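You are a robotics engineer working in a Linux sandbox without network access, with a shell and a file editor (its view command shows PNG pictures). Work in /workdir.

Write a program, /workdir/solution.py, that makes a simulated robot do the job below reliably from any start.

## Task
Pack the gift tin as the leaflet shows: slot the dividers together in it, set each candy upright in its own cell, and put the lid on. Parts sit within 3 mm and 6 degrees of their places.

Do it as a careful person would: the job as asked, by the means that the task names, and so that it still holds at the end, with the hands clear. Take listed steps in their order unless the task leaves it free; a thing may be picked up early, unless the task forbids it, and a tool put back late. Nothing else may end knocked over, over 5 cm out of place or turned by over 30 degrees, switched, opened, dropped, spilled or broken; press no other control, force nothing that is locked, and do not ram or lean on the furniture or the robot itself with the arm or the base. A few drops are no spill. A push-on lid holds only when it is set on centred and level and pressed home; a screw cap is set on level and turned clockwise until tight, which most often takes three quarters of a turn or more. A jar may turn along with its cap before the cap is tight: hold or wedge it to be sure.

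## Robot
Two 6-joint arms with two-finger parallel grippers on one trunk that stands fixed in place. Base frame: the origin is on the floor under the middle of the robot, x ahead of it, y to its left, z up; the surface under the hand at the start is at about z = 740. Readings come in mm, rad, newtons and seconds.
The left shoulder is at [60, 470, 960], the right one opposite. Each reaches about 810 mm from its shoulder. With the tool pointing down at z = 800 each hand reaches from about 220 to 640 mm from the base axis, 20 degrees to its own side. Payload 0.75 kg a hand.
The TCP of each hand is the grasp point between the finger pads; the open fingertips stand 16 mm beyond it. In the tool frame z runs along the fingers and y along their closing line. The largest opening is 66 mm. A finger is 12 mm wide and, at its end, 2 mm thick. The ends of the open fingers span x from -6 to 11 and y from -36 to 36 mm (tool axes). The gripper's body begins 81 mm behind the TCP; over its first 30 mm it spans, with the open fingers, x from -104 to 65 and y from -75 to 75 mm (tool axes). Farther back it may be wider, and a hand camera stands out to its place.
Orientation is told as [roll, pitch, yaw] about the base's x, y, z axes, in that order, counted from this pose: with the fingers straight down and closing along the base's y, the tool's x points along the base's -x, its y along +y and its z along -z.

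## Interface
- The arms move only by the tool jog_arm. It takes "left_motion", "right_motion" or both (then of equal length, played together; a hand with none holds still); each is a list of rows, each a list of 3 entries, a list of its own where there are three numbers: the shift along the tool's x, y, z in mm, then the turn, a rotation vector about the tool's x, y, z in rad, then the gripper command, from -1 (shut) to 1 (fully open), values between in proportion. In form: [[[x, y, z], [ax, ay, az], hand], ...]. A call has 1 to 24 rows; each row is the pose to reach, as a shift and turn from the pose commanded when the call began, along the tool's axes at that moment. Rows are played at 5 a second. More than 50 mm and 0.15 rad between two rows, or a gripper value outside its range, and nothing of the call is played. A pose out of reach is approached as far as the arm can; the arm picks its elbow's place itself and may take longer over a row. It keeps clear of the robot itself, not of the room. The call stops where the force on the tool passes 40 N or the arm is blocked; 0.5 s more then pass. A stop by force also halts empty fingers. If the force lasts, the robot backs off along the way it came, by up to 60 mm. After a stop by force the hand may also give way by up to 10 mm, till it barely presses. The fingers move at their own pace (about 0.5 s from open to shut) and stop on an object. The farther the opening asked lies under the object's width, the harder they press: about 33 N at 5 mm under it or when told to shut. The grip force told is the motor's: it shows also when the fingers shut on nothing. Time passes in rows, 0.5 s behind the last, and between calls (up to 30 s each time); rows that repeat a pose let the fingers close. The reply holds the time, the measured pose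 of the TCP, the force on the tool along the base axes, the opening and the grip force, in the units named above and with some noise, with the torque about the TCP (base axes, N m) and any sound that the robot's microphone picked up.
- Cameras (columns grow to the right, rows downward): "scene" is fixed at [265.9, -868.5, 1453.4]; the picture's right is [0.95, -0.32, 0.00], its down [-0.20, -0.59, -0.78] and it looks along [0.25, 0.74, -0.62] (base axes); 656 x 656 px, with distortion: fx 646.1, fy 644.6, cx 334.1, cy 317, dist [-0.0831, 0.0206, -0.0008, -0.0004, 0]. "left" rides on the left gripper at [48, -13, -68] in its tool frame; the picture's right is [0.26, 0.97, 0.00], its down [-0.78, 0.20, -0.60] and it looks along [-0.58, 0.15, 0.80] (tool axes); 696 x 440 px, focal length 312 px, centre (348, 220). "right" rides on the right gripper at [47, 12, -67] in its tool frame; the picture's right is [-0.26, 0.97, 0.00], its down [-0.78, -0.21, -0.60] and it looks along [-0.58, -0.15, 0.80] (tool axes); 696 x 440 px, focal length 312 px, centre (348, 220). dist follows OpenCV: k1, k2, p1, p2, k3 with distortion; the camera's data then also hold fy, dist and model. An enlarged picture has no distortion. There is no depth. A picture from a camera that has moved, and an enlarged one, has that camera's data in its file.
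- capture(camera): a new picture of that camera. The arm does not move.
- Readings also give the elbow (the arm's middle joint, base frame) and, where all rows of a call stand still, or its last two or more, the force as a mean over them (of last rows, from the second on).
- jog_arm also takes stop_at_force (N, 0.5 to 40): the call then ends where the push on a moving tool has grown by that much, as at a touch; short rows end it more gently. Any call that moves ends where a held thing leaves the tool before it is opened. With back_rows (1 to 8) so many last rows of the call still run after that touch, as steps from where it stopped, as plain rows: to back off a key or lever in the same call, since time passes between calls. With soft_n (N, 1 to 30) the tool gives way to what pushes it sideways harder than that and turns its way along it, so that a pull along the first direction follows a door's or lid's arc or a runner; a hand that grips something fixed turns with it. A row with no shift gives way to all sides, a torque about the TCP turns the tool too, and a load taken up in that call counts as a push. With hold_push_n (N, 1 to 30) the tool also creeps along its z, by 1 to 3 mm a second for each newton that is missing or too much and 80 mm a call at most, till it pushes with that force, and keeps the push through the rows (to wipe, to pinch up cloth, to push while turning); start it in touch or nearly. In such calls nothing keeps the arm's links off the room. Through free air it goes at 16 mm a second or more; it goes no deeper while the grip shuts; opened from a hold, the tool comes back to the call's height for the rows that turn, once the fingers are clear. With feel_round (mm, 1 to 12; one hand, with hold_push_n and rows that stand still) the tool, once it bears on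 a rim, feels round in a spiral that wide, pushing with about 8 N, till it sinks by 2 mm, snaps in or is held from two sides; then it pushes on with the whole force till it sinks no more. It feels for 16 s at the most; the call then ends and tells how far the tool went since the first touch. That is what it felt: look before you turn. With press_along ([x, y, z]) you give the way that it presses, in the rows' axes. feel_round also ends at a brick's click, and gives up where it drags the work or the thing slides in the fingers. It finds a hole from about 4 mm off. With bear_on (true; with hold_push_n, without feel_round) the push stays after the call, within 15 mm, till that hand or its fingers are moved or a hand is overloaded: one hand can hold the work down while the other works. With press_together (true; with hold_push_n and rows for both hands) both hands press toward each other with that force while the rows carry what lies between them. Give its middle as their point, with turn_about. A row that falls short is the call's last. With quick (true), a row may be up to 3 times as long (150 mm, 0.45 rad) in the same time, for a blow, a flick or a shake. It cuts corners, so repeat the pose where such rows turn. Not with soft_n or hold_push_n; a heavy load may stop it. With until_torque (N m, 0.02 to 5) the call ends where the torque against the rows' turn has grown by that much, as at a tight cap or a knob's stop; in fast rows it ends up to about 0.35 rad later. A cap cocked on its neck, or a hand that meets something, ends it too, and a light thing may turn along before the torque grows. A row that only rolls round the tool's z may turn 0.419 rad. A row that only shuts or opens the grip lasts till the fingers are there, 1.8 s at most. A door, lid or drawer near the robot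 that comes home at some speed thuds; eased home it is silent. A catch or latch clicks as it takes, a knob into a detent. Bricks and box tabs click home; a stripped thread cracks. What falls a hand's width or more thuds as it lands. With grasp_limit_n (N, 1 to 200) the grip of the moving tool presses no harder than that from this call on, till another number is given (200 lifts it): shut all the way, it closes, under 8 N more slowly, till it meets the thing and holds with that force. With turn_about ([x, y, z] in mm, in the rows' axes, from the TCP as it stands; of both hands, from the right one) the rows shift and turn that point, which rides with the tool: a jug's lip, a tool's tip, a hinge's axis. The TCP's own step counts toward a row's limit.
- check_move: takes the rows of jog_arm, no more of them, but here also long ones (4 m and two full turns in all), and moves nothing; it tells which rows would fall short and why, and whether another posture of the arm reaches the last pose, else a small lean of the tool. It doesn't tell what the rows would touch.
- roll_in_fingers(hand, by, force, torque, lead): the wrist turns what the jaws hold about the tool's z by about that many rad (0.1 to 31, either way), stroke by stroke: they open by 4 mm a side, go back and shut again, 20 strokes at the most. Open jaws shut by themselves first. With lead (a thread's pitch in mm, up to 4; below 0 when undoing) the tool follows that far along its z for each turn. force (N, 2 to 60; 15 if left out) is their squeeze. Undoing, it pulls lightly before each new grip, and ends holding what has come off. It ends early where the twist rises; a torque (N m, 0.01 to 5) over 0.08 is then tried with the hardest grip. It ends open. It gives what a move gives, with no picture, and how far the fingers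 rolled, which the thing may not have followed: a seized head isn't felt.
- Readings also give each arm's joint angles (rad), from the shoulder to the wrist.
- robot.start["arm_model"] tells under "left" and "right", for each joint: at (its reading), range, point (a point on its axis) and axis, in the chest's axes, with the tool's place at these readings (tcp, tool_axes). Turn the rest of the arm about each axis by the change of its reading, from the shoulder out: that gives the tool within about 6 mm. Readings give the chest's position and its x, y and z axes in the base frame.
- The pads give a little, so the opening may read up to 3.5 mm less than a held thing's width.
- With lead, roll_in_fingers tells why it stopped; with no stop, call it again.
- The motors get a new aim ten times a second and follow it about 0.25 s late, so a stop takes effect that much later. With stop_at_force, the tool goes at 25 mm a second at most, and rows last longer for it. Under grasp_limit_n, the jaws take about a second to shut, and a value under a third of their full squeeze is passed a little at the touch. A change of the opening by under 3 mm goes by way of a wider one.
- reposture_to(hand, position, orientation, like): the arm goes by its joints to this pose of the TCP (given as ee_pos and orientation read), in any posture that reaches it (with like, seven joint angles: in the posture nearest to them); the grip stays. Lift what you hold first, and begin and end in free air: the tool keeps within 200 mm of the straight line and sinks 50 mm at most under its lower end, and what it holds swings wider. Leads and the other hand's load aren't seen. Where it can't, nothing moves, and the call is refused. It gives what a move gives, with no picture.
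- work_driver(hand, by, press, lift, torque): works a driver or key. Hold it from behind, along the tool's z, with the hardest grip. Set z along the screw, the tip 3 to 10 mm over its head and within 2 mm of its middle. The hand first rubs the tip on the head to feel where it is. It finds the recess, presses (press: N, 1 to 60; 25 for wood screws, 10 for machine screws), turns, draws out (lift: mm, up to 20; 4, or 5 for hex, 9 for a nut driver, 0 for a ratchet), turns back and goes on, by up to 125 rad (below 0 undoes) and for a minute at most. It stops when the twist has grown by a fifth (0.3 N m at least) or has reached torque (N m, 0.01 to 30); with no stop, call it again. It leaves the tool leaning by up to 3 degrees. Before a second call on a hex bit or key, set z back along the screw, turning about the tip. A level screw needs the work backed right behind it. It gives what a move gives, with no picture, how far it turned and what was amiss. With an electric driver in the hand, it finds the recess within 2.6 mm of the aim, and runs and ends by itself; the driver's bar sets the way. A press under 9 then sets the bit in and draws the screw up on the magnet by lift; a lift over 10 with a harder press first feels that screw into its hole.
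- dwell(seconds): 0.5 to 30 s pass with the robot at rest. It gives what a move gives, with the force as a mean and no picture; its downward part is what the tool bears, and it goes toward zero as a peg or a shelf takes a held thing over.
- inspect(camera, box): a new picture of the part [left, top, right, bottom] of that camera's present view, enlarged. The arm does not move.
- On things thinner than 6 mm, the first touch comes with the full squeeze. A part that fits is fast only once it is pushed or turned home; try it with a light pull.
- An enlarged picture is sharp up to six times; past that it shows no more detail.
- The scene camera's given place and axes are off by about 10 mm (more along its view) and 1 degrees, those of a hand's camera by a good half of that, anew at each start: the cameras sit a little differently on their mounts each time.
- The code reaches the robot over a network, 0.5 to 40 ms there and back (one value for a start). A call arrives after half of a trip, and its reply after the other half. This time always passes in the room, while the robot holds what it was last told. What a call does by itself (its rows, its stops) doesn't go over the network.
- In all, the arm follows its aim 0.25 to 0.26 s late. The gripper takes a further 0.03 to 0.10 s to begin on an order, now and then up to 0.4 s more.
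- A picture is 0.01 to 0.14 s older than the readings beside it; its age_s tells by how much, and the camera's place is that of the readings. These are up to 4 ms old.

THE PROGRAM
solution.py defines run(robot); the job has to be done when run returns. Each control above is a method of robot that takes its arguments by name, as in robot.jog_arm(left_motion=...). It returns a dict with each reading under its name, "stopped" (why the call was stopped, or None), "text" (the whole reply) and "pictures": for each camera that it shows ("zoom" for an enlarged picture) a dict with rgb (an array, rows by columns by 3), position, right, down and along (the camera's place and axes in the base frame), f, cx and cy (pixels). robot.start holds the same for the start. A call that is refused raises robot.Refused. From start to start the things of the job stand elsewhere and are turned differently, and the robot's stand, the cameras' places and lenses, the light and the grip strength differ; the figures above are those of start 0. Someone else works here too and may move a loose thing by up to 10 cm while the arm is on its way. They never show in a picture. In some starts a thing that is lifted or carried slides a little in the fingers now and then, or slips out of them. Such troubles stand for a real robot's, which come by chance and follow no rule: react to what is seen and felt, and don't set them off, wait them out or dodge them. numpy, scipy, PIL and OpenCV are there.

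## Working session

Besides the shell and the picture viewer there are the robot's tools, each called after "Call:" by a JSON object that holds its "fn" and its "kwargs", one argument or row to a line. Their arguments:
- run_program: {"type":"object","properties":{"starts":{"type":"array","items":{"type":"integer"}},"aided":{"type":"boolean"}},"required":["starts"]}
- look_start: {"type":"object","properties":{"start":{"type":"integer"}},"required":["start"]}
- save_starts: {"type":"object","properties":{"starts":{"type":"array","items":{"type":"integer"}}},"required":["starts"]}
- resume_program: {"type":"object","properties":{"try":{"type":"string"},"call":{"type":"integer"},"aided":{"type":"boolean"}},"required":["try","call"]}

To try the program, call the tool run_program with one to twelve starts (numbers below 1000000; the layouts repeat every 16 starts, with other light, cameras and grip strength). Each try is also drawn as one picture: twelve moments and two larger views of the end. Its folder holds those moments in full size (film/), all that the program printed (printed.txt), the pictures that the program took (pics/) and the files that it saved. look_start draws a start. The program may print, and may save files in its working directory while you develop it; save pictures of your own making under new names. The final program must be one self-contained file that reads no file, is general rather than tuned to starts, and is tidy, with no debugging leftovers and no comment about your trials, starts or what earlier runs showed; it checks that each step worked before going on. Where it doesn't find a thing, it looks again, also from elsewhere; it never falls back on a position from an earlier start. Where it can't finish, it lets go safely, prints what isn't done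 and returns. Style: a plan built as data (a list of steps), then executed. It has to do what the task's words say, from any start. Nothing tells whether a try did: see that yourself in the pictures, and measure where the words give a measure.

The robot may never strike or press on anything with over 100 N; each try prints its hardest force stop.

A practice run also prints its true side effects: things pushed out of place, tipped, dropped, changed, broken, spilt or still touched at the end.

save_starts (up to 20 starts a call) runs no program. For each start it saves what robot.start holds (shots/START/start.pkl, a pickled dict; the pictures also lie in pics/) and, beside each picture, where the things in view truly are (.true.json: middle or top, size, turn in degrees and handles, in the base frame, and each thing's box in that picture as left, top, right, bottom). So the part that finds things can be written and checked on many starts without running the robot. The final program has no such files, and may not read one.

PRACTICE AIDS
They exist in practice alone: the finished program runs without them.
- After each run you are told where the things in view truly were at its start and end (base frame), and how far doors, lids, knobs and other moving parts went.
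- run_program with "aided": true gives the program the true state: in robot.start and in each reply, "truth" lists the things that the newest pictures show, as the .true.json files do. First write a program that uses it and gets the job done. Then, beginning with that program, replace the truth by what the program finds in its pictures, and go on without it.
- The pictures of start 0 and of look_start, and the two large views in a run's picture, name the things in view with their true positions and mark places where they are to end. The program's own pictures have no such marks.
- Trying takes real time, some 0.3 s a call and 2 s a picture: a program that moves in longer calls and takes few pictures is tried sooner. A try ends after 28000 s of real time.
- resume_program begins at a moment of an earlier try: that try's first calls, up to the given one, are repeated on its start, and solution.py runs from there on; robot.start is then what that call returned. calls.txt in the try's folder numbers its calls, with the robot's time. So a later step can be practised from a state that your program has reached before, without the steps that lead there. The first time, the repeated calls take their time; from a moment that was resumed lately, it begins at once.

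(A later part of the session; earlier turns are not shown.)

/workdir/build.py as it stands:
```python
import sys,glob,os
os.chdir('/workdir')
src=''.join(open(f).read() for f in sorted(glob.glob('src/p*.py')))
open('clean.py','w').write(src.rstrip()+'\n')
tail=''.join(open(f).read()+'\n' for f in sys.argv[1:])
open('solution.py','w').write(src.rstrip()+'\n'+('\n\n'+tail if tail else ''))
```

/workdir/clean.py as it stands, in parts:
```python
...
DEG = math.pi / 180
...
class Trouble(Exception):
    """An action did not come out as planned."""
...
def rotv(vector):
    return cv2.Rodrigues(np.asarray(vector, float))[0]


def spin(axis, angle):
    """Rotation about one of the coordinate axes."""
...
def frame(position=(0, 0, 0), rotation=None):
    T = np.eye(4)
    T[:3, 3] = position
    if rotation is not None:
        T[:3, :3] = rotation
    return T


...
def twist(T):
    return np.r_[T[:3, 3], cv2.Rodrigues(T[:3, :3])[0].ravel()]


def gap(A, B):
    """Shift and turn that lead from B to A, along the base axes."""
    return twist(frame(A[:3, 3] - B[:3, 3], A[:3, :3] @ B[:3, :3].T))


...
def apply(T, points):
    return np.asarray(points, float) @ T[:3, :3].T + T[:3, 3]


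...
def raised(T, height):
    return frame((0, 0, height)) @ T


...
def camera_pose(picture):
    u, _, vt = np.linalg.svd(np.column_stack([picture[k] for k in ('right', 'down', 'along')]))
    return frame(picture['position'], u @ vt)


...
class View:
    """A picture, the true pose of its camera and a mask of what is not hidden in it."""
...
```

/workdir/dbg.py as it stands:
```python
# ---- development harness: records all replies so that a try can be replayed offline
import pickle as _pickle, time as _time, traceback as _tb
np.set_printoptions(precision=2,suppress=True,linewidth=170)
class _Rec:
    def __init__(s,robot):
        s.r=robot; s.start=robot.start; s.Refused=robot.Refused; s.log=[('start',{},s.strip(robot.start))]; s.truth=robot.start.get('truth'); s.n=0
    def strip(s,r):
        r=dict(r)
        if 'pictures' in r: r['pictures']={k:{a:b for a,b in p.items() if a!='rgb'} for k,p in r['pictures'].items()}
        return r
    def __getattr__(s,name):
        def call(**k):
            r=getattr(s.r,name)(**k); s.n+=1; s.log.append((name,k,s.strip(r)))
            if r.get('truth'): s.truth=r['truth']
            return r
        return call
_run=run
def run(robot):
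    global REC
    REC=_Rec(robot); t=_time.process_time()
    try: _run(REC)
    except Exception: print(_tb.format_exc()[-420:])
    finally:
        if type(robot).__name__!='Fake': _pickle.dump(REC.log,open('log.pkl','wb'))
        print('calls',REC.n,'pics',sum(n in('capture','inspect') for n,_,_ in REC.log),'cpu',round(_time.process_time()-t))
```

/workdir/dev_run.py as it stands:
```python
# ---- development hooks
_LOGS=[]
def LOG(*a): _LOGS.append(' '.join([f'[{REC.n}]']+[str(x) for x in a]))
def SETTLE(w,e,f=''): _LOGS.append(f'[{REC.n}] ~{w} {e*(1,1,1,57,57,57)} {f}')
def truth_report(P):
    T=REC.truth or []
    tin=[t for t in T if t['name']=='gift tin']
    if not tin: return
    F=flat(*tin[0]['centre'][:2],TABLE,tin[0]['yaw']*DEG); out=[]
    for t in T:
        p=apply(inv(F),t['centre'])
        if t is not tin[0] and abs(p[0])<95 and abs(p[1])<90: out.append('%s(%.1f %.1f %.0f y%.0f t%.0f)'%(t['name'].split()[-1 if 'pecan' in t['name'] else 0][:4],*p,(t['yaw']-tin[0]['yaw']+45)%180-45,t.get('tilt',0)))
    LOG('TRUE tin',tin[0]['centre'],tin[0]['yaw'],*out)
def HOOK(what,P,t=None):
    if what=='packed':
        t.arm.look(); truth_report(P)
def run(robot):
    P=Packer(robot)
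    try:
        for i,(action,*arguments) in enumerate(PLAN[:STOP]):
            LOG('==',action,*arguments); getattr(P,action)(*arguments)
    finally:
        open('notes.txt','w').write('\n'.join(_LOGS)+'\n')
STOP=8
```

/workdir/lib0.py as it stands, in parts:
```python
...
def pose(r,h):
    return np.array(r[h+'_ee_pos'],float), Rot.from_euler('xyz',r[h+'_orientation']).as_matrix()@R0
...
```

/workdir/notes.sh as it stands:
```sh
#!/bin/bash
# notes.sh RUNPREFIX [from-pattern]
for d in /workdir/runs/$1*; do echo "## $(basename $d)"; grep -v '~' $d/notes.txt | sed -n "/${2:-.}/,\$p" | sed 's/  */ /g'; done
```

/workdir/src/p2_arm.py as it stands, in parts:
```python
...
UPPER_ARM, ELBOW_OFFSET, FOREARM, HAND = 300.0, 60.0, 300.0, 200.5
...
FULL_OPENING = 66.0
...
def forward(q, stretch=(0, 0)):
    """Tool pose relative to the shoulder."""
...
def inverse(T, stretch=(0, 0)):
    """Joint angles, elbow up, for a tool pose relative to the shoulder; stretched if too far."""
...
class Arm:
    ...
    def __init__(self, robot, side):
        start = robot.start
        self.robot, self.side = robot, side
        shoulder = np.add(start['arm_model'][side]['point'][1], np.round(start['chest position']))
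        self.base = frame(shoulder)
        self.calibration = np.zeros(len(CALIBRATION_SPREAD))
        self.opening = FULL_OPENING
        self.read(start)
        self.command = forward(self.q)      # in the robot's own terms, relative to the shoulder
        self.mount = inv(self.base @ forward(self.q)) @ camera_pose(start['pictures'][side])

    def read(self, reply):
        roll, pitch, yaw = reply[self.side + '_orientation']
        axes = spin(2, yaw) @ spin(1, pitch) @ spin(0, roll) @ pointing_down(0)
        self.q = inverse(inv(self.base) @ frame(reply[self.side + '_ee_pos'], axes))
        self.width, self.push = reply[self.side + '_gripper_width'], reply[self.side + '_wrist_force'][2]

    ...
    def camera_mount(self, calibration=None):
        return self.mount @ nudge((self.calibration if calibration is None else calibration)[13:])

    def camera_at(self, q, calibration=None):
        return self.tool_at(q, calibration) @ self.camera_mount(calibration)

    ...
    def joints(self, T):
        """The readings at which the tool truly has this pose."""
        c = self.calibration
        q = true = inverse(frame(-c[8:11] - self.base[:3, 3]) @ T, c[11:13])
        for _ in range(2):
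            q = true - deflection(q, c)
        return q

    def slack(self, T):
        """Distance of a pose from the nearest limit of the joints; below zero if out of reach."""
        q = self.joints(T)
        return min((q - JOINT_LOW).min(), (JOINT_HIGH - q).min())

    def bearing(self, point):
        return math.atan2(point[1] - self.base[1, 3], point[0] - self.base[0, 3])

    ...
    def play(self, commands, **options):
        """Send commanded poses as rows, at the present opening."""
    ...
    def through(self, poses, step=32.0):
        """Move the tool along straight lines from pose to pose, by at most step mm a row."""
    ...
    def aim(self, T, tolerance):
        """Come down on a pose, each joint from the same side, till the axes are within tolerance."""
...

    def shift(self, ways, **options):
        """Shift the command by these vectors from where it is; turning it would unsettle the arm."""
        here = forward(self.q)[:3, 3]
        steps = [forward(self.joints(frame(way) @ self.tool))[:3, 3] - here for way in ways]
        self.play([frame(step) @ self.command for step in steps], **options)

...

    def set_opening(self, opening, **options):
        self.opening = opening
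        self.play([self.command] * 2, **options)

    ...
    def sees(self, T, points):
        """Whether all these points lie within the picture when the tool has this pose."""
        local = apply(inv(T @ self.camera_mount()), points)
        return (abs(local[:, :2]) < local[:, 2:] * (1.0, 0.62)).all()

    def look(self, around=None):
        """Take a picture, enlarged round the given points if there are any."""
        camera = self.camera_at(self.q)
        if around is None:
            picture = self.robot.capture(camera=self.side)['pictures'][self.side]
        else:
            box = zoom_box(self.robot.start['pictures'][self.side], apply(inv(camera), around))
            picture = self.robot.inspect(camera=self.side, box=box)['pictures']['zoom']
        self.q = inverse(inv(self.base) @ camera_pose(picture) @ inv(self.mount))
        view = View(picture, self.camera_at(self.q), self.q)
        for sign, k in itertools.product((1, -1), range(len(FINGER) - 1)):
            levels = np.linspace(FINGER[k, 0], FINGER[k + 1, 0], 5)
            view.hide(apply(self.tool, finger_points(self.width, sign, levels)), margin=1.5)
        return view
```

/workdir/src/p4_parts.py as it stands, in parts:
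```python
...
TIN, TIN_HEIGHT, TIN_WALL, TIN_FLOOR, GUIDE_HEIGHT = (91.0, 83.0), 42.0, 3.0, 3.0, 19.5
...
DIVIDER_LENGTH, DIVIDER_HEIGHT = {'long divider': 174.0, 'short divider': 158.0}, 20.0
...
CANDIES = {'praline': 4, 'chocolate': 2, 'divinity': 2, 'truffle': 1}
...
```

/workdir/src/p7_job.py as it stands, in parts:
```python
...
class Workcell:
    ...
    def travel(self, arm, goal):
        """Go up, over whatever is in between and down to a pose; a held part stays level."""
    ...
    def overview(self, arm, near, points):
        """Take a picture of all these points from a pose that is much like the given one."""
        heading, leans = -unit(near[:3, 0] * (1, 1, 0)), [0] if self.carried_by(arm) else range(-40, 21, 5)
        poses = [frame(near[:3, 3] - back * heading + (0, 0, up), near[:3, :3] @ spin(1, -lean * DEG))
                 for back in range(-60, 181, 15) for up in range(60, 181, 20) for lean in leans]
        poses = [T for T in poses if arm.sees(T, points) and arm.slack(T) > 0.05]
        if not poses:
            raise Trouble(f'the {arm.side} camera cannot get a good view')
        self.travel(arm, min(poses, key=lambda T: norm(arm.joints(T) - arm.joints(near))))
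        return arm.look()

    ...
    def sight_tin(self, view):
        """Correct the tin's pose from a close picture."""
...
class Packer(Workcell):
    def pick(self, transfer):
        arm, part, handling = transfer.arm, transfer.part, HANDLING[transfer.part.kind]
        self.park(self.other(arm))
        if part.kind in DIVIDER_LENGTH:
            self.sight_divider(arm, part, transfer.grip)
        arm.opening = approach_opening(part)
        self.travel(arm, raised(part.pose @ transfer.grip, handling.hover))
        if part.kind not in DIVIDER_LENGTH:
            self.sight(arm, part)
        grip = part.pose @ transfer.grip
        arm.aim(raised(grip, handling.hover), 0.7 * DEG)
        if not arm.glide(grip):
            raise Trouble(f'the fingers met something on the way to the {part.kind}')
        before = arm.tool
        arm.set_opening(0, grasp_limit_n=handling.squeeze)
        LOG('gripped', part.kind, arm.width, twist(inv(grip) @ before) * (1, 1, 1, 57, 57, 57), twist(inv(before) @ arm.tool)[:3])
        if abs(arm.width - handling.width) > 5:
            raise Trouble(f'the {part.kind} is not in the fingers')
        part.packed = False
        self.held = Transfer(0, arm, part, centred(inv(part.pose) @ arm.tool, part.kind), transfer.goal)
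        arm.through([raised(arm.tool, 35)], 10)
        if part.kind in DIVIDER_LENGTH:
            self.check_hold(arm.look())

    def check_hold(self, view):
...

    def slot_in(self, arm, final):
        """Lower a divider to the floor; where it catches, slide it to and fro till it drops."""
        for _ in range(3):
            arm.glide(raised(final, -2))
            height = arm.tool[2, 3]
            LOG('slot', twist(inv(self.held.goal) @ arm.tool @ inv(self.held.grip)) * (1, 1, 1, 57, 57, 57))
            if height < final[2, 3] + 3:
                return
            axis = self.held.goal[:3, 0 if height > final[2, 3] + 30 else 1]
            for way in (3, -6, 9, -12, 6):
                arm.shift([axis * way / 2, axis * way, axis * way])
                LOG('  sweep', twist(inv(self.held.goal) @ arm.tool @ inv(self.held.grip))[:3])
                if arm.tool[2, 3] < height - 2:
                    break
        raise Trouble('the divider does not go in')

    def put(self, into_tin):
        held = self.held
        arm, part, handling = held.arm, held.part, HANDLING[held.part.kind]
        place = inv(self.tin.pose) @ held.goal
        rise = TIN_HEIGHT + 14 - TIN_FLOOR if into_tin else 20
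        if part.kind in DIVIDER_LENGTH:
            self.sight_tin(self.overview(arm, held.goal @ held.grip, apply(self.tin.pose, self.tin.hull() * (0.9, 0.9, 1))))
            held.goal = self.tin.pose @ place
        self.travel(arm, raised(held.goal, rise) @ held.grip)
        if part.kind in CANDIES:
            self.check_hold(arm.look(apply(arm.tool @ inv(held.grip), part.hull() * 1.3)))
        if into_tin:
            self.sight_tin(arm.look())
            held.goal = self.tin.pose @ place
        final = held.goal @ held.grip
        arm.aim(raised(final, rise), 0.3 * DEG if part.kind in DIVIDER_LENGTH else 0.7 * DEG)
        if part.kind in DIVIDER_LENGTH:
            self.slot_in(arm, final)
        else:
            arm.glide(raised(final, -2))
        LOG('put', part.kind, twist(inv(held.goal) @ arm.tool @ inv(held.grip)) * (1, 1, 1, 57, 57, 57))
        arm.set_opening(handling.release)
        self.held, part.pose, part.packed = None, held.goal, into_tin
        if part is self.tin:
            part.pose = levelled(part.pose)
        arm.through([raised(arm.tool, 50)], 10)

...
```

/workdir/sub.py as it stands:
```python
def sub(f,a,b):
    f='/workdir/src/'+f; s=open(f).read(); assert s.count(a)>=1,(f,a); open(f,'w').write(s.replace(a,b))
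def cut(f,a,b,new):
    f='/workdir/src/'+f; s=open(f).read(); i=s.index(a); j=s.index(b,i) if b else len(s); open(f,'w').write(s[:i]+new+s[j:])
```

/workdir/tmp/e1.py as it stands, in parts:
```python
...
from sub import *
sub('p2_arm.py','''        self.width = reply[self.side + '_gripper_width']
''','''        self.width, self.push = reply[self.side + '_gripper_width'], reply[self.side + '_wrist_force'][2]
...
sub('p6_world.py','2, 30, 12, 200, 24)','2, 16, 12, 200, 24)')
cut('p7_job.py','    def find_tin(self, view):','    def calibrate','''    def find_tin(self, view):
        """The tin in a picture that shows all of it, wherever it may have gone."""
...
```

View /workdir/tmp/a.png

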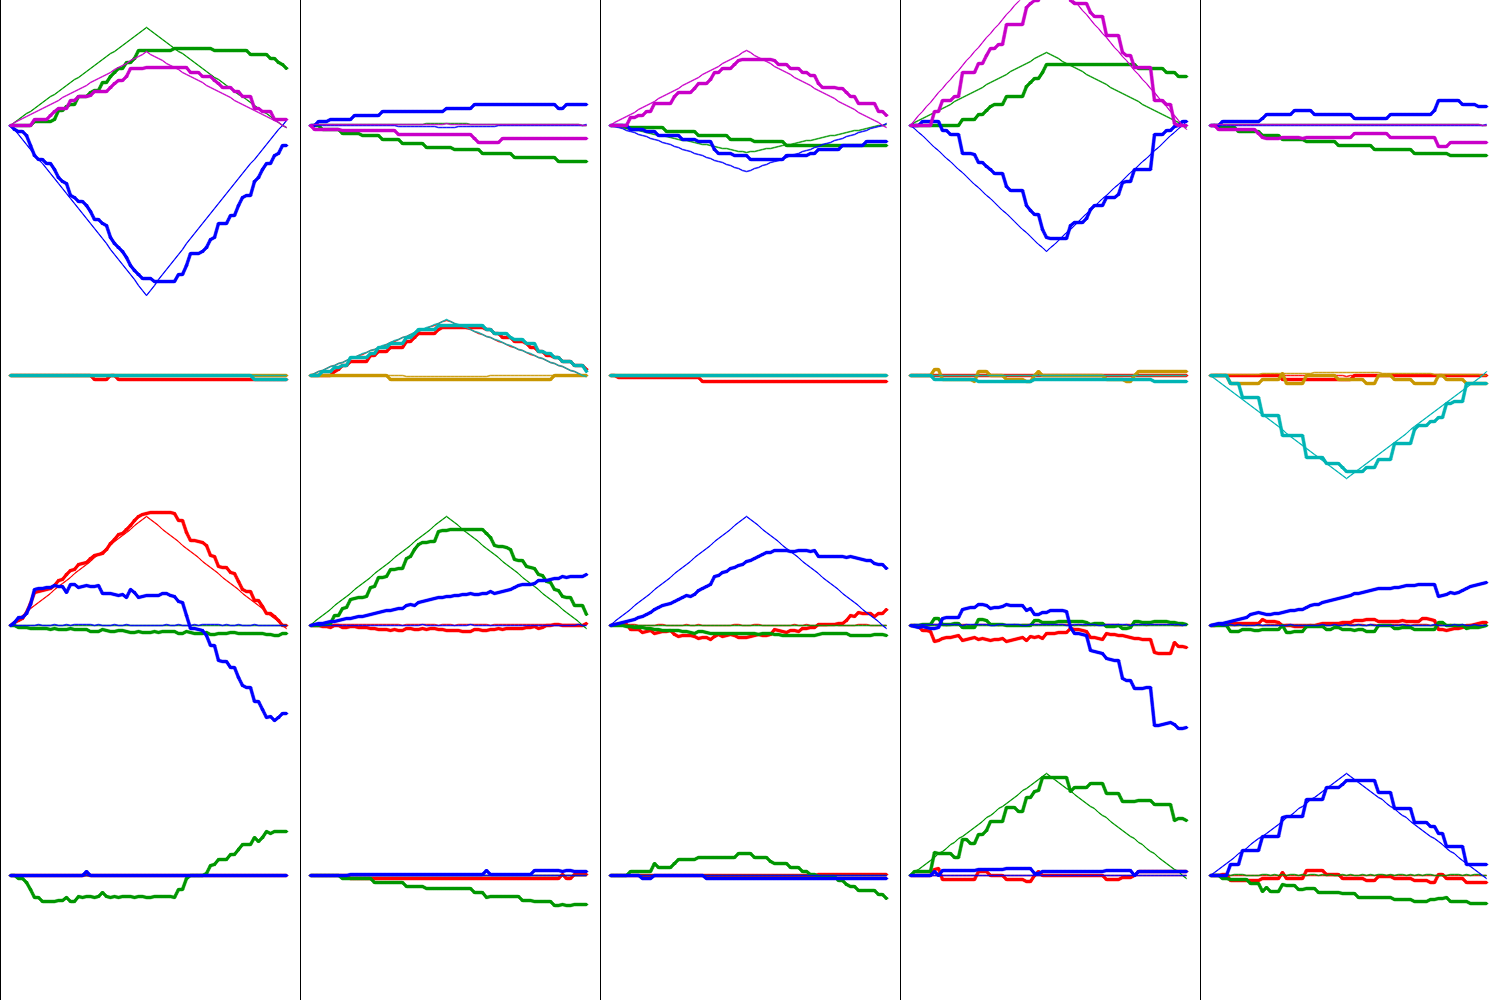

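```bash
cd /workdir && cat > tmp/e.py <<'E'
import sys; sys.path.insert(0,'/workdir')
from sub import *
cut('p2_arm.py','    def shift(self','    def set_opening','''    def shift(self, ways, yaws=(0, 0)):
        """Shift the command by these vectors and turn it about the vertical, from where it is."""
        tool, commands = self.tool, []
        for way, yaw in zip(ways, yaws):
            there = frame(tool[:3, 3] + way, spin(2, yaw) @ tool[:3, :3])
            step = gap(forward(self.joints(there)), forward(self.q))
            turn = rotv(step[3:]) if yaw else np.eye(3)     # tiny turns only unsettle the arm
            commands.append(frame(self.command[:3, 3] + step[:3], turn @ self.command[:3, :3]))
        self.play(commands)

    def swivel(self, drops, yaws):
        self.shift([(0, 0, -drop) for drop in drops], np.radians(yaws))

    def arc(self, T):
        """How far the tool goes outwards for each mm that it sinks while the elbow keeps still."""
        wrist = apply(inv(self.base) @ T, (0, 0, -HAND))
        return wrist[2] / norm(wrist[:2])

    def poise(self, T, height, tolerance):
        """Stand over a pose, ready to glide down on it, a little to the side that glide corrects."""
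        above = raised(T, height)
        self.sense, self.free_pushes = (1 if self.arc(above) > 0 else -1), []
        outward = spin(2, self.bearing(T[:3, 3]))[:, 0]
        self.aim(frame(self.sense * outward) @ above, tolerance)

    def glide(self, T, force=3.0):
        """Sink to a position in short stages, each of which makes up for the drift of the last.

        No stage turns the elbow back, for its friction would throw the tool off.  Tells whether
        the tool got there; if it meets something, it bears on it with about this force.
        """
        axes, shortfall = spin(2, self.bearing(T[:3, 3])), 0
        while shortfall < 2 * force:
            height, error = self.tool[2, 3], (T[:3, 3] - self.tool[:3, 3]) @ axes
            SETTLE('glide', gap(T, self.tool), self.push)
            if error[2] > -0.8:
                return True
            drop = 1.5 if shortfall > 0.5 else np.clip(-0.4 * error[2], 2, 5)
            out, across = np.clip(0.6 * error[:2] * (abs(error[:2]) > 0.25), -2, 2)
            out = np.clip(out, *sorted(drop * (self.arc(self.tool) - np.array([0, 0.3 * self.sense]))))
            self.shift([axes @ (out, across, -drop)] * 2)
            shortfall = max(0, shortfall + 0.7 * drop - (height - self.tool[2, 3]))
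            if len(self.free_pushes) < 4:
                self.free_pushes.append(self.push)
            elif self.push > np.median(self.free_pushes) + force:
                break
        SETTLE('touch', gap(T, self.tool), self.push)
        return False

    def rise(self, height):
        """Go straight up, taking up the joints' friction first."""
        self.through([raised(self.tool, 1.5), raised(self.tool, 4), raised(self.tool, height)], 10)

''')
sub('p2_arm.py','''        self.q = inverse(inv(self.base) @ camera_pose(picture) @ inv(self.mount))
        view = View(picture, self.camera_at(self.q), self.q)
''','''        view = View(picture, camera, self.q)
''')
sub('p2_arm.py','''        self.opening = FULL_OPENING
        self.read(start)
''','''        self.opening = FULL_OPENING
        self.sense, self.free_pushes = 1, []    # of the elbow, and force readings, on the way down
        self.read(start)
''')
sub('p7_job.py','''        poses = [T for T in poses if arm.sees(T, points) and arm.slack(T) > 0.05]
        if not poses:
            raise Trouble(f'the {arm.side} camera cannot get a good view')
        self.travel(arm, min(poses, key=lambda T: norm(arm.joints(T) - arm.joints(near))))
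''','''        poses = [T for T in poses if arm.slack(T) > 0.05]
        if not poses:
            raise Trouble(f'the {arm.side} camera cannot get a good view')
        self.travel(arm, min(poses, key=lambda T: norm(arm.joints(T) - arm.joints(near)) - 8 * arm.sees(T, points)))
''')
sub('p2_arm.py','''        """Whether all these points lie within the picture when the tool has this pose."""
        local = apply(inv(T @ self.camera_mount()), points)
        return (abs(local[:, :2]) < local[:, 2:] * (1.0, 0.62)).all()
''','''        """The share of these points that lies within the picture when the tool has this pose."""
        local = apply(inv(T @ self.camera_mount()), points)
        return (abs(local[:, :2]) < local[:, 2:] * (1.0, 0.62)).all(1).mean()
''')
sub('p7_job.py','arm.aim(raised(grip, handling.hover), 0.7 * DEG)','arm.poise(grip, handling.hover, 0.7 * DEG)')
sub('p7_job.py','''        arm.through([raised(arm.tool, 35)], 10)
        if part.kind in DIVIDER_LENGTH:
            self.check_hold(arm.look())
''','''        arm.rise(35)
''')
cut('p7_job.py','    def slot_in(self','    def put(self','''    def slot_in(self, arm, final):
        """Lower a divider askew past the rim, then square into its guides, wiggling where it catches."""
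        arm.glide(raised(final, TIN_HEIGHT + 2))
        ENDS(self, 'rim')
        askew = math.degrees(gap(final, arm.tool)[5])
        arm.swivel((0, 1, 7, 13, 13, 13, 13), (6, 12, 12, 12, 6, askew, askew))
        ENDS(self, 'inside')
        arm.glide(raised(final, 20))
        ENDS(self, 'gate')
        for swing in (1, 1.5, 2, 2, 2.5, 2.5, 3, 3):
            arm.glide(raised(final, -3), 4)
            ENDS(self, 'touch')
            if arm.tool[2, 3] < final[2, 3] + 3:
                arm.glide(raised(final, -4), 8)
                ENDS(self, 'home')
                return
            arm.swivel([0] * 6, swing * np.array([1, 1, -1, -1, 0, 0]))
            ENDS(self, 'wiggled')
        raise Trouble('the divider does not go in')

''')
sub('p7_job.py','''        arm.aim(raised(final, rise), 0.3 * DEG if part.kind in DIVIDER_LENGTH else 0.7 * DEG)
''','''        arm.poise(final, rise, 0.4 * DEG if part.kind in DIVIDER_LENGTH else 0.7 * DEG)
''')
sub('p7_job.py','''        if into_tin:
            self.sight_tin(arm.look())
''','''        if into_tin and part.kind in CANDIES:
            self.sight_tin(arm.look())
''')
sub('p7_job.py','arm.through([raised(arm.tool, 50)], 10)','arm.rise(50)')
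sub('p7_job.py','rise = TIN_HEIGHT + 14 - TIN_FLOOR if into_tin else 20','rise = TIN_HEIGHT + 18 - TIN_FLOOR if into_tin else 24')
E
python tmp/e.py && cat >> dev_run.py <<'E'
def ENDS(P,w):
    h=P.held; a=h.arm; half=DIVIDER_LENGTH[h.part.kind]/2
    e=twist(inv(h.goal)@a.tool@inv(h.grip)); LOG('  ',w,'ends %.1f %.1f along %.1f z %.1f pitch %.1f F %.1f'%(e[1]+half*e[5],e[1]-half*e[5],e[0],e[2]+TIN_FLOOR,e[4]*57,a.push-np.median(a.free_pushes or [0])))
E
sed -i 's/^STOP=8/STOP=6/' dev_run.py && python build.py dev_run.py dbg.py
```

```text
(no output)
```

Call:
{"fn": "run_program", "kwargs": {
  "starts": [2,7,0,5],
  "aided": true
}}

```text
start 2: the program ran to its end; ended at 431 s after 245 calls; force stops 0; side effects: gt short1 is still touched; picture: runs/023_start2/film.png
truly, at the start (base frame, mm): gift tin middle [392.0, -86.0, 761.0], turned 18.0 degrees; short divider middle [373.0, 211.0, 756.0], turned 5.0 degrees; long divider middle [377.0, 171.0, 756.0], turned 5.0 degrees; short divider middle [381.0, 131.0, 756.0], turned 5.0 degrees; long divider middle [384.0, 91.0, 756.0], turned 5.0 degrees; pecan praline middle [454.0, -222.0, 755.0], turned 0.0 degrees; divinity candy middle [615.0, -273.0, 755.0], turned -50.0 degrees; pecan chocolate middle [608.0, -72.0, 755.0], turned 155.0 degrees; pecan praline middle [395.0, -377.0, 759.0], turned 92.0 degrees; foil truffle middle [681.0, -291.0, 755.0], turned 152.0 degrees; pecan praline middle [596.0, -434.0, 755.0], turned -165.0 degrees; pecan chocolate middle [602.0, -185.0, 755.0], turned 75.0 degrees; divinity candy middle [666.0, -153.0, 755.0], turned -120.0 degrees; pecan praline middle [420.0, -458.0, 759.0], turned 146.0 degrees; window lid middle [610.0, 182.0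, 759.0], turned -89.0 degrees; candy tray middle [385.0, -367.0, 744.0], turned -85.0 degrees
truly, at the end (base frame, mm): gift tin middle [365.0, -27.0, 761.0], turned 3.0 degrees; short divider middle [373.0, 212.0, 756.0], turned 5.0 degrees; long divider middle [368.0, -56.0, 753.0], turned -171.0 degrees; short divider middle [394.0, -55.0, 830.0], turned 98.0 degrees; long divider middle [364.0, -1.0, 753.0], turned -177.0 degrees; pecan praline middle [454.0, -222.0, 755.0], turned 0.0 degrees; divinity candy middle [615.0, -273.0, 755.0], turned -50.0 degrees; pecan praline middle [395.0, -377.0, 759.0], turned 92.0 degrees; foil truffle middle [681.0, -291.0, 755.0], turned 152.0 degrees; pecan praline middle [596.0, -434.0, 755.0], turned -165.0 degrees; pecan chocolate middle [602.0, -185.0, 755.0], turned 75.0 degrees; divinity candy middle [666.0, -153.0, 755.0], turned -120.0 degrees; pecan praline middle [420.0, -458.0, 759.0], turned 146.0 degrees; window lid middle [610.0, 182.0, 759.0], turned -89.0 degrees; divider block middle [378.0, 152.0, 747.0], turned -85.0 degrees; candy tray middle [385.0, -367.0, 744.0], turned -85.0 degrees
^^
  File "solution.py", line 1361, in put
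    self.sight_tin(self.overview(arm, held.goal @ held.grip, apply(self.tin.pose, self.tin.hull() * (0.9, 0.9, 1))))
    ~~~~~~~~~~~~~~^^^^^^^^^^^^^^^^^^^^^^^^^^^^^^^^^^^^^^^^^^^^^^^^^^^^^^^^^^^^^^^^^^^^^^^^^^^^^^^^^^^^^^^^^^^^^^^^^^
  File "solution.py", line 1267, in sight_tin
    raise Trouble('the tin is not where it was')
<run_path>.Trouble: the tin is not where it was

calls 245 pics 51 cpu 18

start 7: the program ran to its end; ended at 551 s after 349 calls; force stops 0; side effects: none; picture: runs/023_start7/film.png
truly, at the start (base frame, mm): gift tin middle [561.0, 142.0, 761.0], turned -180.0 degrees; short divider middle [424.0, 405.0, 756.0], turned -20.0 degrees; long divider middle [410.0, 367.0, 756.0], turned -20.0 degrees; short divider middle [397.0, 329.0, 756.0], turned -20.0 degrees; long divider middle [383.0, 292.0, 756.0], turned -20.0 degrees; pecan praline middle [434.0, -324.0, 755.0], turned -172.0 degrees; divinity candy middle [654.0, -320.0, 755.0], turned 134.0 degrees; pecan chocolate middle [386.0, 111.0, 755.0], turned -65.0 degrees; pecan praline middle [535.0, -158.0, 759.0], turned -110.0 degrees; foil truffle middle [316.0, 69.0, 755.0], turned -164.0 degrees; pecan praline middle [314.0, -74.0, 755.0], turned 98.0 degrees; pecan chocolate middle [598.0, 1.0, 755.0], turned 25.0 degrees; divinity candy middle [572.0, -89.0, 759.0], turned 3.0 degrees; pecan praline middle [685.0, -229.0, 755.0], turned -56.0 degrees; window lid middle [734.0, 407.0, 759.0], turned -4.0 degrees; candy tray middle [473.0, -169.0, 744.0], turned -90.0 degrees
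truly, at the end (base frame, mm): gift tin middle [356.0, 49.0, 761.0], turned 180.0 degrees; short divider middle [327.0, 49.0, 753.0], turned -89.0 degrees; long divider middle [356.0, 22.0, 753.0], turned 0.0 degrees; short divider middle [385.0, 49.0, 753.0], turned 90.0 degrees; long divider middle [356.0, 76.0, 753.0], turned 0.0 degrees; pecan praline middle [434.0, -324.0, 755.0], turned -172.0 degrees; divinity candy middle [654.0, -320.0, 755.0], turned 134.0 degrees; pecan chocolate middle [438.0, -142.0, 759.0], turned 0.0 degrees; pecan praline middle [535.0, -158.0, 759.0], turned -110.0 degrees; foil truffle middle [434.0, -223.0, 759.0], turned -93.0 degrees; pecan praline middle [314.0, -74.0, 755.0], turned 98.0 degrees; pecan chocolate middle [598.0, 1.0, 755.0], turned 25.0 degrees; divinity candy middle [572.0, -89.0, 759.0], turned 3.0 degrees; pecan praline middle [685.0, -229.0, 755.0], turned -56.0 degrees; window lid middle [734.0, 407.0, 759.0], turned -4.0 degrees; candy tray middle [473.0, -169.0, 744.0], turned -90.0 degrees
calls 349 pics 59 cpu 19

start 0: the program ran to its end; ended at 486 s after 280 calls; force stops 0; side effects: gt short1 is still touched; picture: runs/023_start0/film.png
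truly, at the start (base frame, mm): gift tin middle [433.0, -62.0, 761.0], turned -175.0 degrees; short divider middle [373.0, 235.0, 756.0], turned 26.0 degrees; long divider middle [391.0, 199.0, 756.0], turned 26.0 degrees; short divider middle [409.0, 163.0, 756.0], turned 26.0 degrees; long divider middle [427.0, 127.0, 756.0], turned 26.0 degrees; pecan praline middle [280.0, -129.0, 755.0], turned 19.0 degrees; divinity candy middle [620.0, -111.0, 755.0], turned 171.0 degrees; pecan chocolate middle [330.0, -190.0, 755.0], turned 9.0 degrees; pecan praline middle [623.0, -277.0, 755.0], turned 93.0 degrees; foil truffle middle [613.0, -176.0, 755.0], turned 64.0 degrees; pecan praline middle [405.0, -375.0, 759.0], turned -55.0 degrees; pecan chocolate middle [668.0, -411.0, 755.0], turned 76.0 degrees; divinity candy middle [313.0, -318.0, 755.0], turned -92.0 degrees; pecan praline middle [696.0, -480.0, 755.0], turned 6.0 degrees; window lid middle [630.0, 202.0, 759.0], turned -90.0 degrees; candy tray middle [475.0, -370.0, 744.0], turned -90.0 degrees
truly, at the end (base frame, mm): gift tin middle [345.0, -33.0, 761.0], turned -179.0 degrees; long divider middle [347.0, -61.0, 753.0], turned -175.0 degrees; short divider middle [378.0, -62.0, 852.0], turned 95.0 degrees; long divider middle [345.0, -7.0, 753.0], turned -179.0 degrees; pecan praline middle [310.0, -253.0, 755.0], turned 3.0 degrees; divinity candy middle [620.0, -111.0, 755.0], turned 171.0 degrees; pecan chocolate middle [330.0, -190.0, 755.0], turned 9.0 degrees; pecan praline middle [623.0, -277.0, 755.0], turned 93.0 degrees; foil truffle middle [613.0, -176.0, 755.0], turned 64.0 degrees; pecan praline middle [405.0, -375.0, 759.0], turned -55.0 degrees; pecan chocolate middle [668.0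, -411.0, 755.0], turned 76.0 degrees; divinity candy middle [313.0, -318.0, 755.0], turned -92.0 degrees; pecan praline middle [696.0, -480.0, 755.0], turned 6.0 degrees; window lid middle [630.0, 202.0, 759.0], turned -90.0 degrees; divider block middle [399.0, 182.0, 747.0], turned -64.0 degrees; candy tray middle [475.0, -370.0, 744.0], turned -90.0 degrees
^^
  File "solution.py", line 1361, in put
    self.sight_tin(self.overview(arm, held.goal @ held.grip, apply(self.tin.pose, self.tin.hull() * (0.9, 0.9, 1))))
    ~~~~~~~~~~~~~~^^^^^^^^^^^^^^^^^^^^^^^^^^^^^^^^^^^^^^^^^^^^^^^^^^^^^^^^^^^^^^^^^^^^^^^^^^^^^^^^^^^^^^^^^^^^^^^^^^
  File "solution.py", line 1267, in sight_tin
    raise Trouble('the tin is not where it was')
<run_path>.Trouble: the tin is not where it was

calls 280 pics 53 cpu 18

start 5: the program ran to its end; ended at 642 s after 385 calls; force stops 0; side effects: none; picture: runs/023_start5/film.png
truly, at the start (base frame, mm): gift tin middle [494.0, 69.0, 761.0], turned -93.0 degrees; short divider middle [395.0, 380.0, 756.0], turned -6.0 degrees; long divider middle [391.0, 340.0, 756.0], turned -6.0 degrees; short divider middle [387.0, 301.0, 756.0], turned -6.0 degrees; long divider middle [382.0, 261.0, 756.0], turned -6.0 degrees; pecan praline middle [555.0, -110.0, 759.0], turned -41.0 degrees; divinity candy middle [621.0, 66.0, 755.0], turned -156.0 degrees; pecan chocolate middle [346.0, 123.0, 755.0], turned -93.0 degrees; pecan praline middle [371.0, 181.0, 755.0], turned -3.0 degrees; foil truffle middle [389.0, -173.0, 755.0], turned -92.0 degrees; pecan praline middle [376.0, -88.0, 755.0], turned 98.0 degrees; pecan chocolate middle [314.0, -121.0, 755.0], turned 41.0 degrees; divinity candy middle [562.0,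 -202.0, 759.0], turned -167.0 degrees; pecan praline middle [287.0, -3.0, 755.0], turned -138.0 degrees; window lid middle [633.0, 359.0, 759.0], turned -79.0 degrees; divider block middle [389.0, 321.0, 747.0], turned -96.0 degrees
truly, at the end (base frame, mm): gift tin middle [344.0, 8.0, 761.0], turned -93.0 degrees; short divider middle [343.0, -23.0, 753.0], turned 177.0 degrees; long divider middle [371.0, 6.0, 753.0], turned 87.0 degrees; short divider middle [346.0, 36.0, 753.0], turned 177.0 degrees; long divider middle [318.0, 9.0, 753.0], turned 87.0 degrees; pecan praline middle [597.0, -145.0, 759.0], turned -46.0 degrees; divinity candy middle [621.0, 66.0, 755.0], turned -156.0 degrees; pecan chocolate middle [512.0, 200.0, 755.0], turned -180.0 degrees; pecan praline middle [371.0, 181.0, 755.0], turned -3.0 degrees; foil truffle middle [389.0, -173.0, 755.0], turned -92.0 degrees; pecan praline middle [477.0, -180.0, 759.0], turned -180.0 degrees; pecan chocolate middle [314.0, -121.0, 755.0], turned 41.0 degrees; divinity candy middle [562.0, -202.0, 759.0], turned -167.0 degrees; pecan praline middle [496.0, -120.0, 759.0], turned 62.0 degrees; window lid middle [633.0, 359.0, 759.0], turned -79.0 degrees; candy tray middle [550.0, -200.0, 744.0], turned -94.0 degrees
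calls 385 pics 61 cpu 22
```

```bash
cd /workdir; ./notes.sh 023 '== pack' | grep -v 'transfer\|gripped\|sight' | cut -c1-170
```

```text
## 023_start0
[163] == pack long divider 0 0.5
[182] tin 60 0.94 [ 0. 0.26 -0.6 0.04 0.04 0.04]
[188] rim ends 0.2 0.1 along 1.0 z 47.8 pitch -0.1 F -0.8
[189] inside ends -1.3 -2.3 along 1.1 z 29.0 pitch -0.3 F -0.1
[197] gate ends -0.5 -1.4 along 0.7 z 21.4 pitch -0.2 F 0.1
[200] touch ends 0.3 0.1 along 0.3 z 17.4 pitch -0.1 F 4.7
[201] wiggled ends -0.8 0.4 along 0.0 z 12.0 pitch -0.1 F -0.5
[208] touch ends 0.2 0.6 along -0.5 z 3.5 pitch -0.0 F 6.6
[209] home ends 0.5 0.6 along -0.6 z 3.6 pitch 0.1 F 10.6
[209] put long divider [-0.57 0.55 0.55 0.51 0.09 -0.04]
[212] TRUE tin [347.0, -33.0, 761.0] -175.0 long(-0.3 -26.1 13 y0 t0)
[212] == pack long divider 0 -0.5
[231] tin 59 0.75 [-0. -1.02 -0.26 -0.03 -0.02 0.14]
[236] rim ends -0.7 -1.6 along 0.9 z 46.3 pitch -0.2 F 0.0
[237] inside ends -5.3 -5.2 along 2.9 z 20.8 pitch -0.6 F -1.2
[237] gate ends -5.3 -5.2 along 2.9 z 20.8 pitch -0.6 F -1.2
[241] touch ends -1.3 -1.1 along 2.4 z 23.0 pitch -0.5 F 0.2
[242] wiggled ends -2.8 -1.0 along 1.7 z 17.9 pitch -0.5 F -0.6
[253] touch ends 0.2 0.9 along -0.7 z 9.1 pitch -0.3 F 4.9
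[254] wiggled ends -1.8 -0.9 along -0.5 z 5.2 pitch -0.1 F 0.5
[259] touch ends 0.3 -0.4 along -0.5 z 3.1 pitch 0.1 F 5.6
[261] home ends 0.9 0.3 along -0.9 z 3.1 pitch 0.1 F 10.8
[261] put long divider [-0.9 0.57 0.14 0.25 0.06 0.2 ]
[264] TRUE tin [345.0, -33.0, 761.0] -179.0 long(-1.5 28.0 13 y4 t0) long(-0.5 -26.0 13 y0 t0)
[264] == pack short divider 0.5 0
[280] tin 16 0.12 [-0.69 -0.07 0.08 -0.01 0.01 -0.05]
## 023_start2
[134] == pack long divider 0 0.5
[152] tin 104 0.96 [-1.43 1.41 -0.02 0.03 -0.05 -0.08]
[159] rim ends -0.5 -0.2 along 0.5 z 45.8 pitch -0.0 F -0.1
[160] inside ends -1.8 -2.8 along 1.6 z 26.1 pitch -0.1 F -1.6
[166] gate ends -1.2 -1.6 along 0.4 z 22.2 pitch -0.2 F -0.4
[173] touch ends -0.4 -0.7 along 0.2 z 2.9 pitch -0.2 F 4.0
[175] home ends 0.2 0.0 along -0.4 z 1.8 pitch -0.1 F 8.8
[175] put long divider [-0.39 0.12 -1.17 0.13 -0.14 0.07]
[178] TRUE tin [363.0, -29.0, 761.0] 8.0 long(0.6 26.2 13 y0 t0)
[178] == pack long divider 0 -0.5
[196] tin 69 0.78 [ 0.16 -0.11 -0.11 -0. -0.04 0.1 ]
[203] rim ends -0.2 -0.1 along -0.1 z 45.4 pitch -0.3 F 0.2
[204] inside ends -5.5 -6.8 along 2.5 z 9.3 pitch -0.8 F -4.0
[204] gate ends -5.5 -6.8 along 2.5 z 9.3 pitch -0.8 F -4.0
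[214] touch ends -3.3 -3.9 along 1.3 z 6.3 pitch -0.6 F -0.9
[215] wiggled ends -4.7 -3.6 along 0.7 z 3.4 pitch -0.3 F -0.4
[223] touch ends -0.8 -1.3 along 0.3 z 3.2 pitch -0.4 F 1.0
[227] home ends 1.8 0.9 along -0.2 z 2.9 pitch -0.1 F 10.0
[227] put long divider [-0.24 1.33 -0.09 0.11 -0.09 0.3 ]
[230] TRUE tin [365.0, -27.0, 761.0] 3.0 long(1.5 -29.1 13 y6 t0) long(0.4 26.0 13 y0 t0)
[230] == pack short divider 0.5 0
[245] tin 34 0.22 [ 0.11 -0.1 0.03 -0.01 0. -0.06]
## 023_start5
[213] == pack long divider 0 0.5
[230] tin 117 0.99 [ 1.1 0.63 -0.11 0.02 0.05 0.1 ]
[239] rim ends 0.6 1.1 along -0.8 z 45.4 pitch 0.0 F -0.6
[240] inside ends 1.1 1.6 along -0.6 z 31.1 pitch 0.0 F -0.1
[245] gate ends 0.9 1.2 along 1.3 z 21.6 pitch -0.2 F -0.2
[251] touch ends -0.1 0.4 along 0.7 z 3.0 pitch -0.2 F 5.3
[254] home ends -0.4 0.0 along 0.1 z 2.9 pitch 0.1 F 9.2
[254] put long divider [ 0.14 -0.21 -0.15 0.21 0.06 -0.15]
[257] TRUE tin [347.0, 8.0, 761.0] -93.0 long(-0.6 -27.1 13 y0 t0)
[257] == pack long divider 0 -0.5
[274] tin 106 0.96 [ 0.23 0.07 -0.25 -0.03 0.02 -0.13]
[280] rim ends 0.6 1.1 along 0.0 z 47.2 pitch 0.0 F 0.5
[281] inside ends 3.8 3.4 along 0.8 z 31.6 pitch -0.3 F -2.2
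[285] gate ends 0.9 0.9 along 2.1 z 23.8 pitch -0.2 F -0.4
[292] touch ends 0.4 0.5 along 1.4 z 3.4 pitch -0.2 F 5.7
[295] home ends -0.5 -0.4 along 0.2 z 3.5 pitch 0.1 F 10.7
[295] put long divider [ 0.17 -0.41 0.54 0.1 0.08 -0.04]
[298] TRUE tin [347.0, 8.0, 761.0] -93.0 long(0.6 27.1 13 y0 t0) long(0.4 -27.0 13 y0 t0)
[298] == pack short divider 0.5 0
[315] tin 103 0.95 [-1.05 0.94 -0.17 0. -0.03 0.3 ]
[322] rim ends -0.6 0.3 along 0.5 z 44.5 pitch 0.1 F 0.0
[323] inside ends 1.3 -0.0 along 1.5 z 31.5 pitch -0.1 F -1.4
[327] gate ends 0.2 -0.5 along -0.1 z 23.3 pitch -0.1 F -1.2
[332] touch ends 0.2 -0.4 along -0.2 z 4.9 pitch -0.3 F 4.8
[333] home ends 0.5 -0.0 along -0.4 z 4.8 pitch -0.3 F 10.7
[333] put short divider [-0.44 0.22 1.81 0.45 -0.29 0.19]
[336] TRUE tin [346.0, 8.0, 761.0] -93.0 long(-0.4 27.0 13 y0 t0) shor(-29.1 0.5 13 y90 t0) long(0.4 -27.0 13 y0 t0)
[336] == pack short divider -0.5 0
[353] tin 97 0.93 [-0.27 0.8 -0.53 -0.03 0.03 0.1 ]
[359] rim ends 0.2 0.7 along 1.0 z 47.4 pitch -0.1 F 0.2
[360] inside ends -2.7 -3.5 along 1.3 z 22.9 pitch -0.6 F -2.7
[360] gate ends -2.7 -3.5 along 1.3 z 22.9 pitch -0.6 F -2.7
[381] touch ends 0.5 1.1 along -0.4 z 3.6 pitch -0.2 F 8.8
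[382] home ends 0.6 1.2 along -0.6 z 3.5 pitch -0.1 F 13.1
[382] put short divider [-0.65 0.93 0.48 0.33 -0.06 -0.22]
[385] TRUE tin [344.0, 8.0, 761.0] -93.0 shor(31.0 0.6 13 y90 t0) long(0.6 27.1 13 y0 t0) shor(-28.1 0.5 13 y90 t0) long(0.4 -26.0 13 y0 t0)
## 023_start7
[185] == pack long divider 0 0.5
[204] tin 100 0.99 [ 0.18 0.87 -0.59 0.01 -0.01 0.12]
[211] rim ends -0.4 -0.4 along -0.1 z 45.3 pitch -0.2 F -1.4
[212] inside ends 0.9 -0.4 along -0.3 z 32.0 pitch -0.2 F -0.9
[215] gate ends 1.8 0.4 along -1.0 z 23.4 pitch 0.1 F 0.2
[218] touch ends 1.1 -0.6 along -0.7 z 14.9 pitch -0.0 F 4.2
[219] wiggled ends 0.2 0.1 along -0.5 z 14.5 pitch -0.0 F 3.6
[220] touch ends 0.1 -0.5 along -0.4 z 10.5 pitch 0.0 F 6.2
[221] wiggled ends -0.1 -0.7 along -0.3 z 10.5 pitch 0.0 F 5.7
[222] touch ends -0.1 -1.0 along -0.2 z 10.4 pitch 0.0 F 11.0
[223] wiggled ends -1.8 -1.9 along 0.6 z 7.1 pitch -0.3 F 4.0
[224] touch ends -2.1 -2.2 along 1.0 z 5.6 pitch -0.4 F 5.5
[227] home ends -1.8 -2.6 along 1.4 z 2.2 pitch -0.6 F 14.0
[227] put long divider [ 1.45 -2.19 -0.81 -0.68 -0.63 0.26]
[230] TRUE tin [357.0, 48.0, 761.0] -180.0 long(0.0 -27.0 13 y0 t0)
[230] == pack long divider 0 -0.5
[245] tin 97 0.99 [ 1.47 -2. -0.28 -0.04 0.01 -0.15]
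[251] rim ends 0.5 -0.1 along -1.2 z 47.3 pitch -0.2 F -0.2
[252] inside ends 0.1 -0.3 along -1.1 z 34.8 pitch -0.1 F 0.7
[255] gate ends 1.2 0.8 along -0.8 z 23.8 pitch 0.1 F 0.9
[265] touch ends -0.3 -0.5 along -0.0 z 0.8 pitch -0.1 F 6.2
[266] home ends -0.5 -0.7 along 0.1 z 0.8 pitch -0.1 F 9.5
[266] put long divider [ 0.09 -0.61 -2.18 0.01 -0.14 0.07]
[269] TRUE tin [356.0, 48.0, 761.0] -180.0 long(0.0 27.0 13 y0 t0) long(0.0 -26.0 13 y0 t0)
[269] == pack short divider 0.5 0
[285] tin 109 0.99 [-1.91 0.22 -0.5 0.02 -0.02 -0.22]
[292] rim ends 0.4 0.4 along -0.2 z 46.3 pitch -0.0 F 1.0
[293] inside ends 1.0 0.4 along 0.4 z 32.9 pitch -0.1 F 0.7
[297] gate ends 1.5 0.7 along 0.8 z 21.4 pitch -0.3 F -0.4
[305] touch ends 0.5 -0.8 along 0.7 z 1.7 pitch -0.2 F 5.7
[306] home ends 0.4 -0.9 along 0.5 z 1.7 pitch -0.2 F 8.8
[306] put short divider [ 0.54 -0.26 -1.32 0.05 -0.23 0.48]
[309] TRUE tin [356.0, 48.0, 761.0] -180.0 long(0.0 27.0 13 y0 t0) shor(-30.0 1.0 13 y91 t0) long(0.0 -26.0 13 y0 t0)
[309] == pack short divider -0.5 0
[325] tin 84 0.98 [ 0.08 -1.69 -0.34 0.03 0.05 -0.09]
[333] rim ends -0.6 -0.5 along -0.1 z 45.7 pitch 0.2 F 0.1
[334] inside ends 0.7 -1.1 along 0.0 z 32.0 pitch -0.0 F -0.8
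[338] gate ends -0.1 -1.7 along -0.4 z 21.1 pitch 0.3 F 0.3
[344] touch ends 0.9 -0.9 along -0.0 z 0.8 pitch 0.2 F 4.0
[346] home ends 1.2 -0.6 along 0.1 z 0.7 pitch 0.2 F 8.2
[346] put short divider [ 0.12 0.29 -2.33 0.13 0.24 0.66]
[349] TRUE tin [356.0, 49.0, 761.0] 180.0 shor(29.0 0.0 13 y91 t0) long(0.0 27.0 13 y0 t0) shor(-29.0 -0.0 13 y90 t0) long(0.0 -27.0 13 y0 t0)
```

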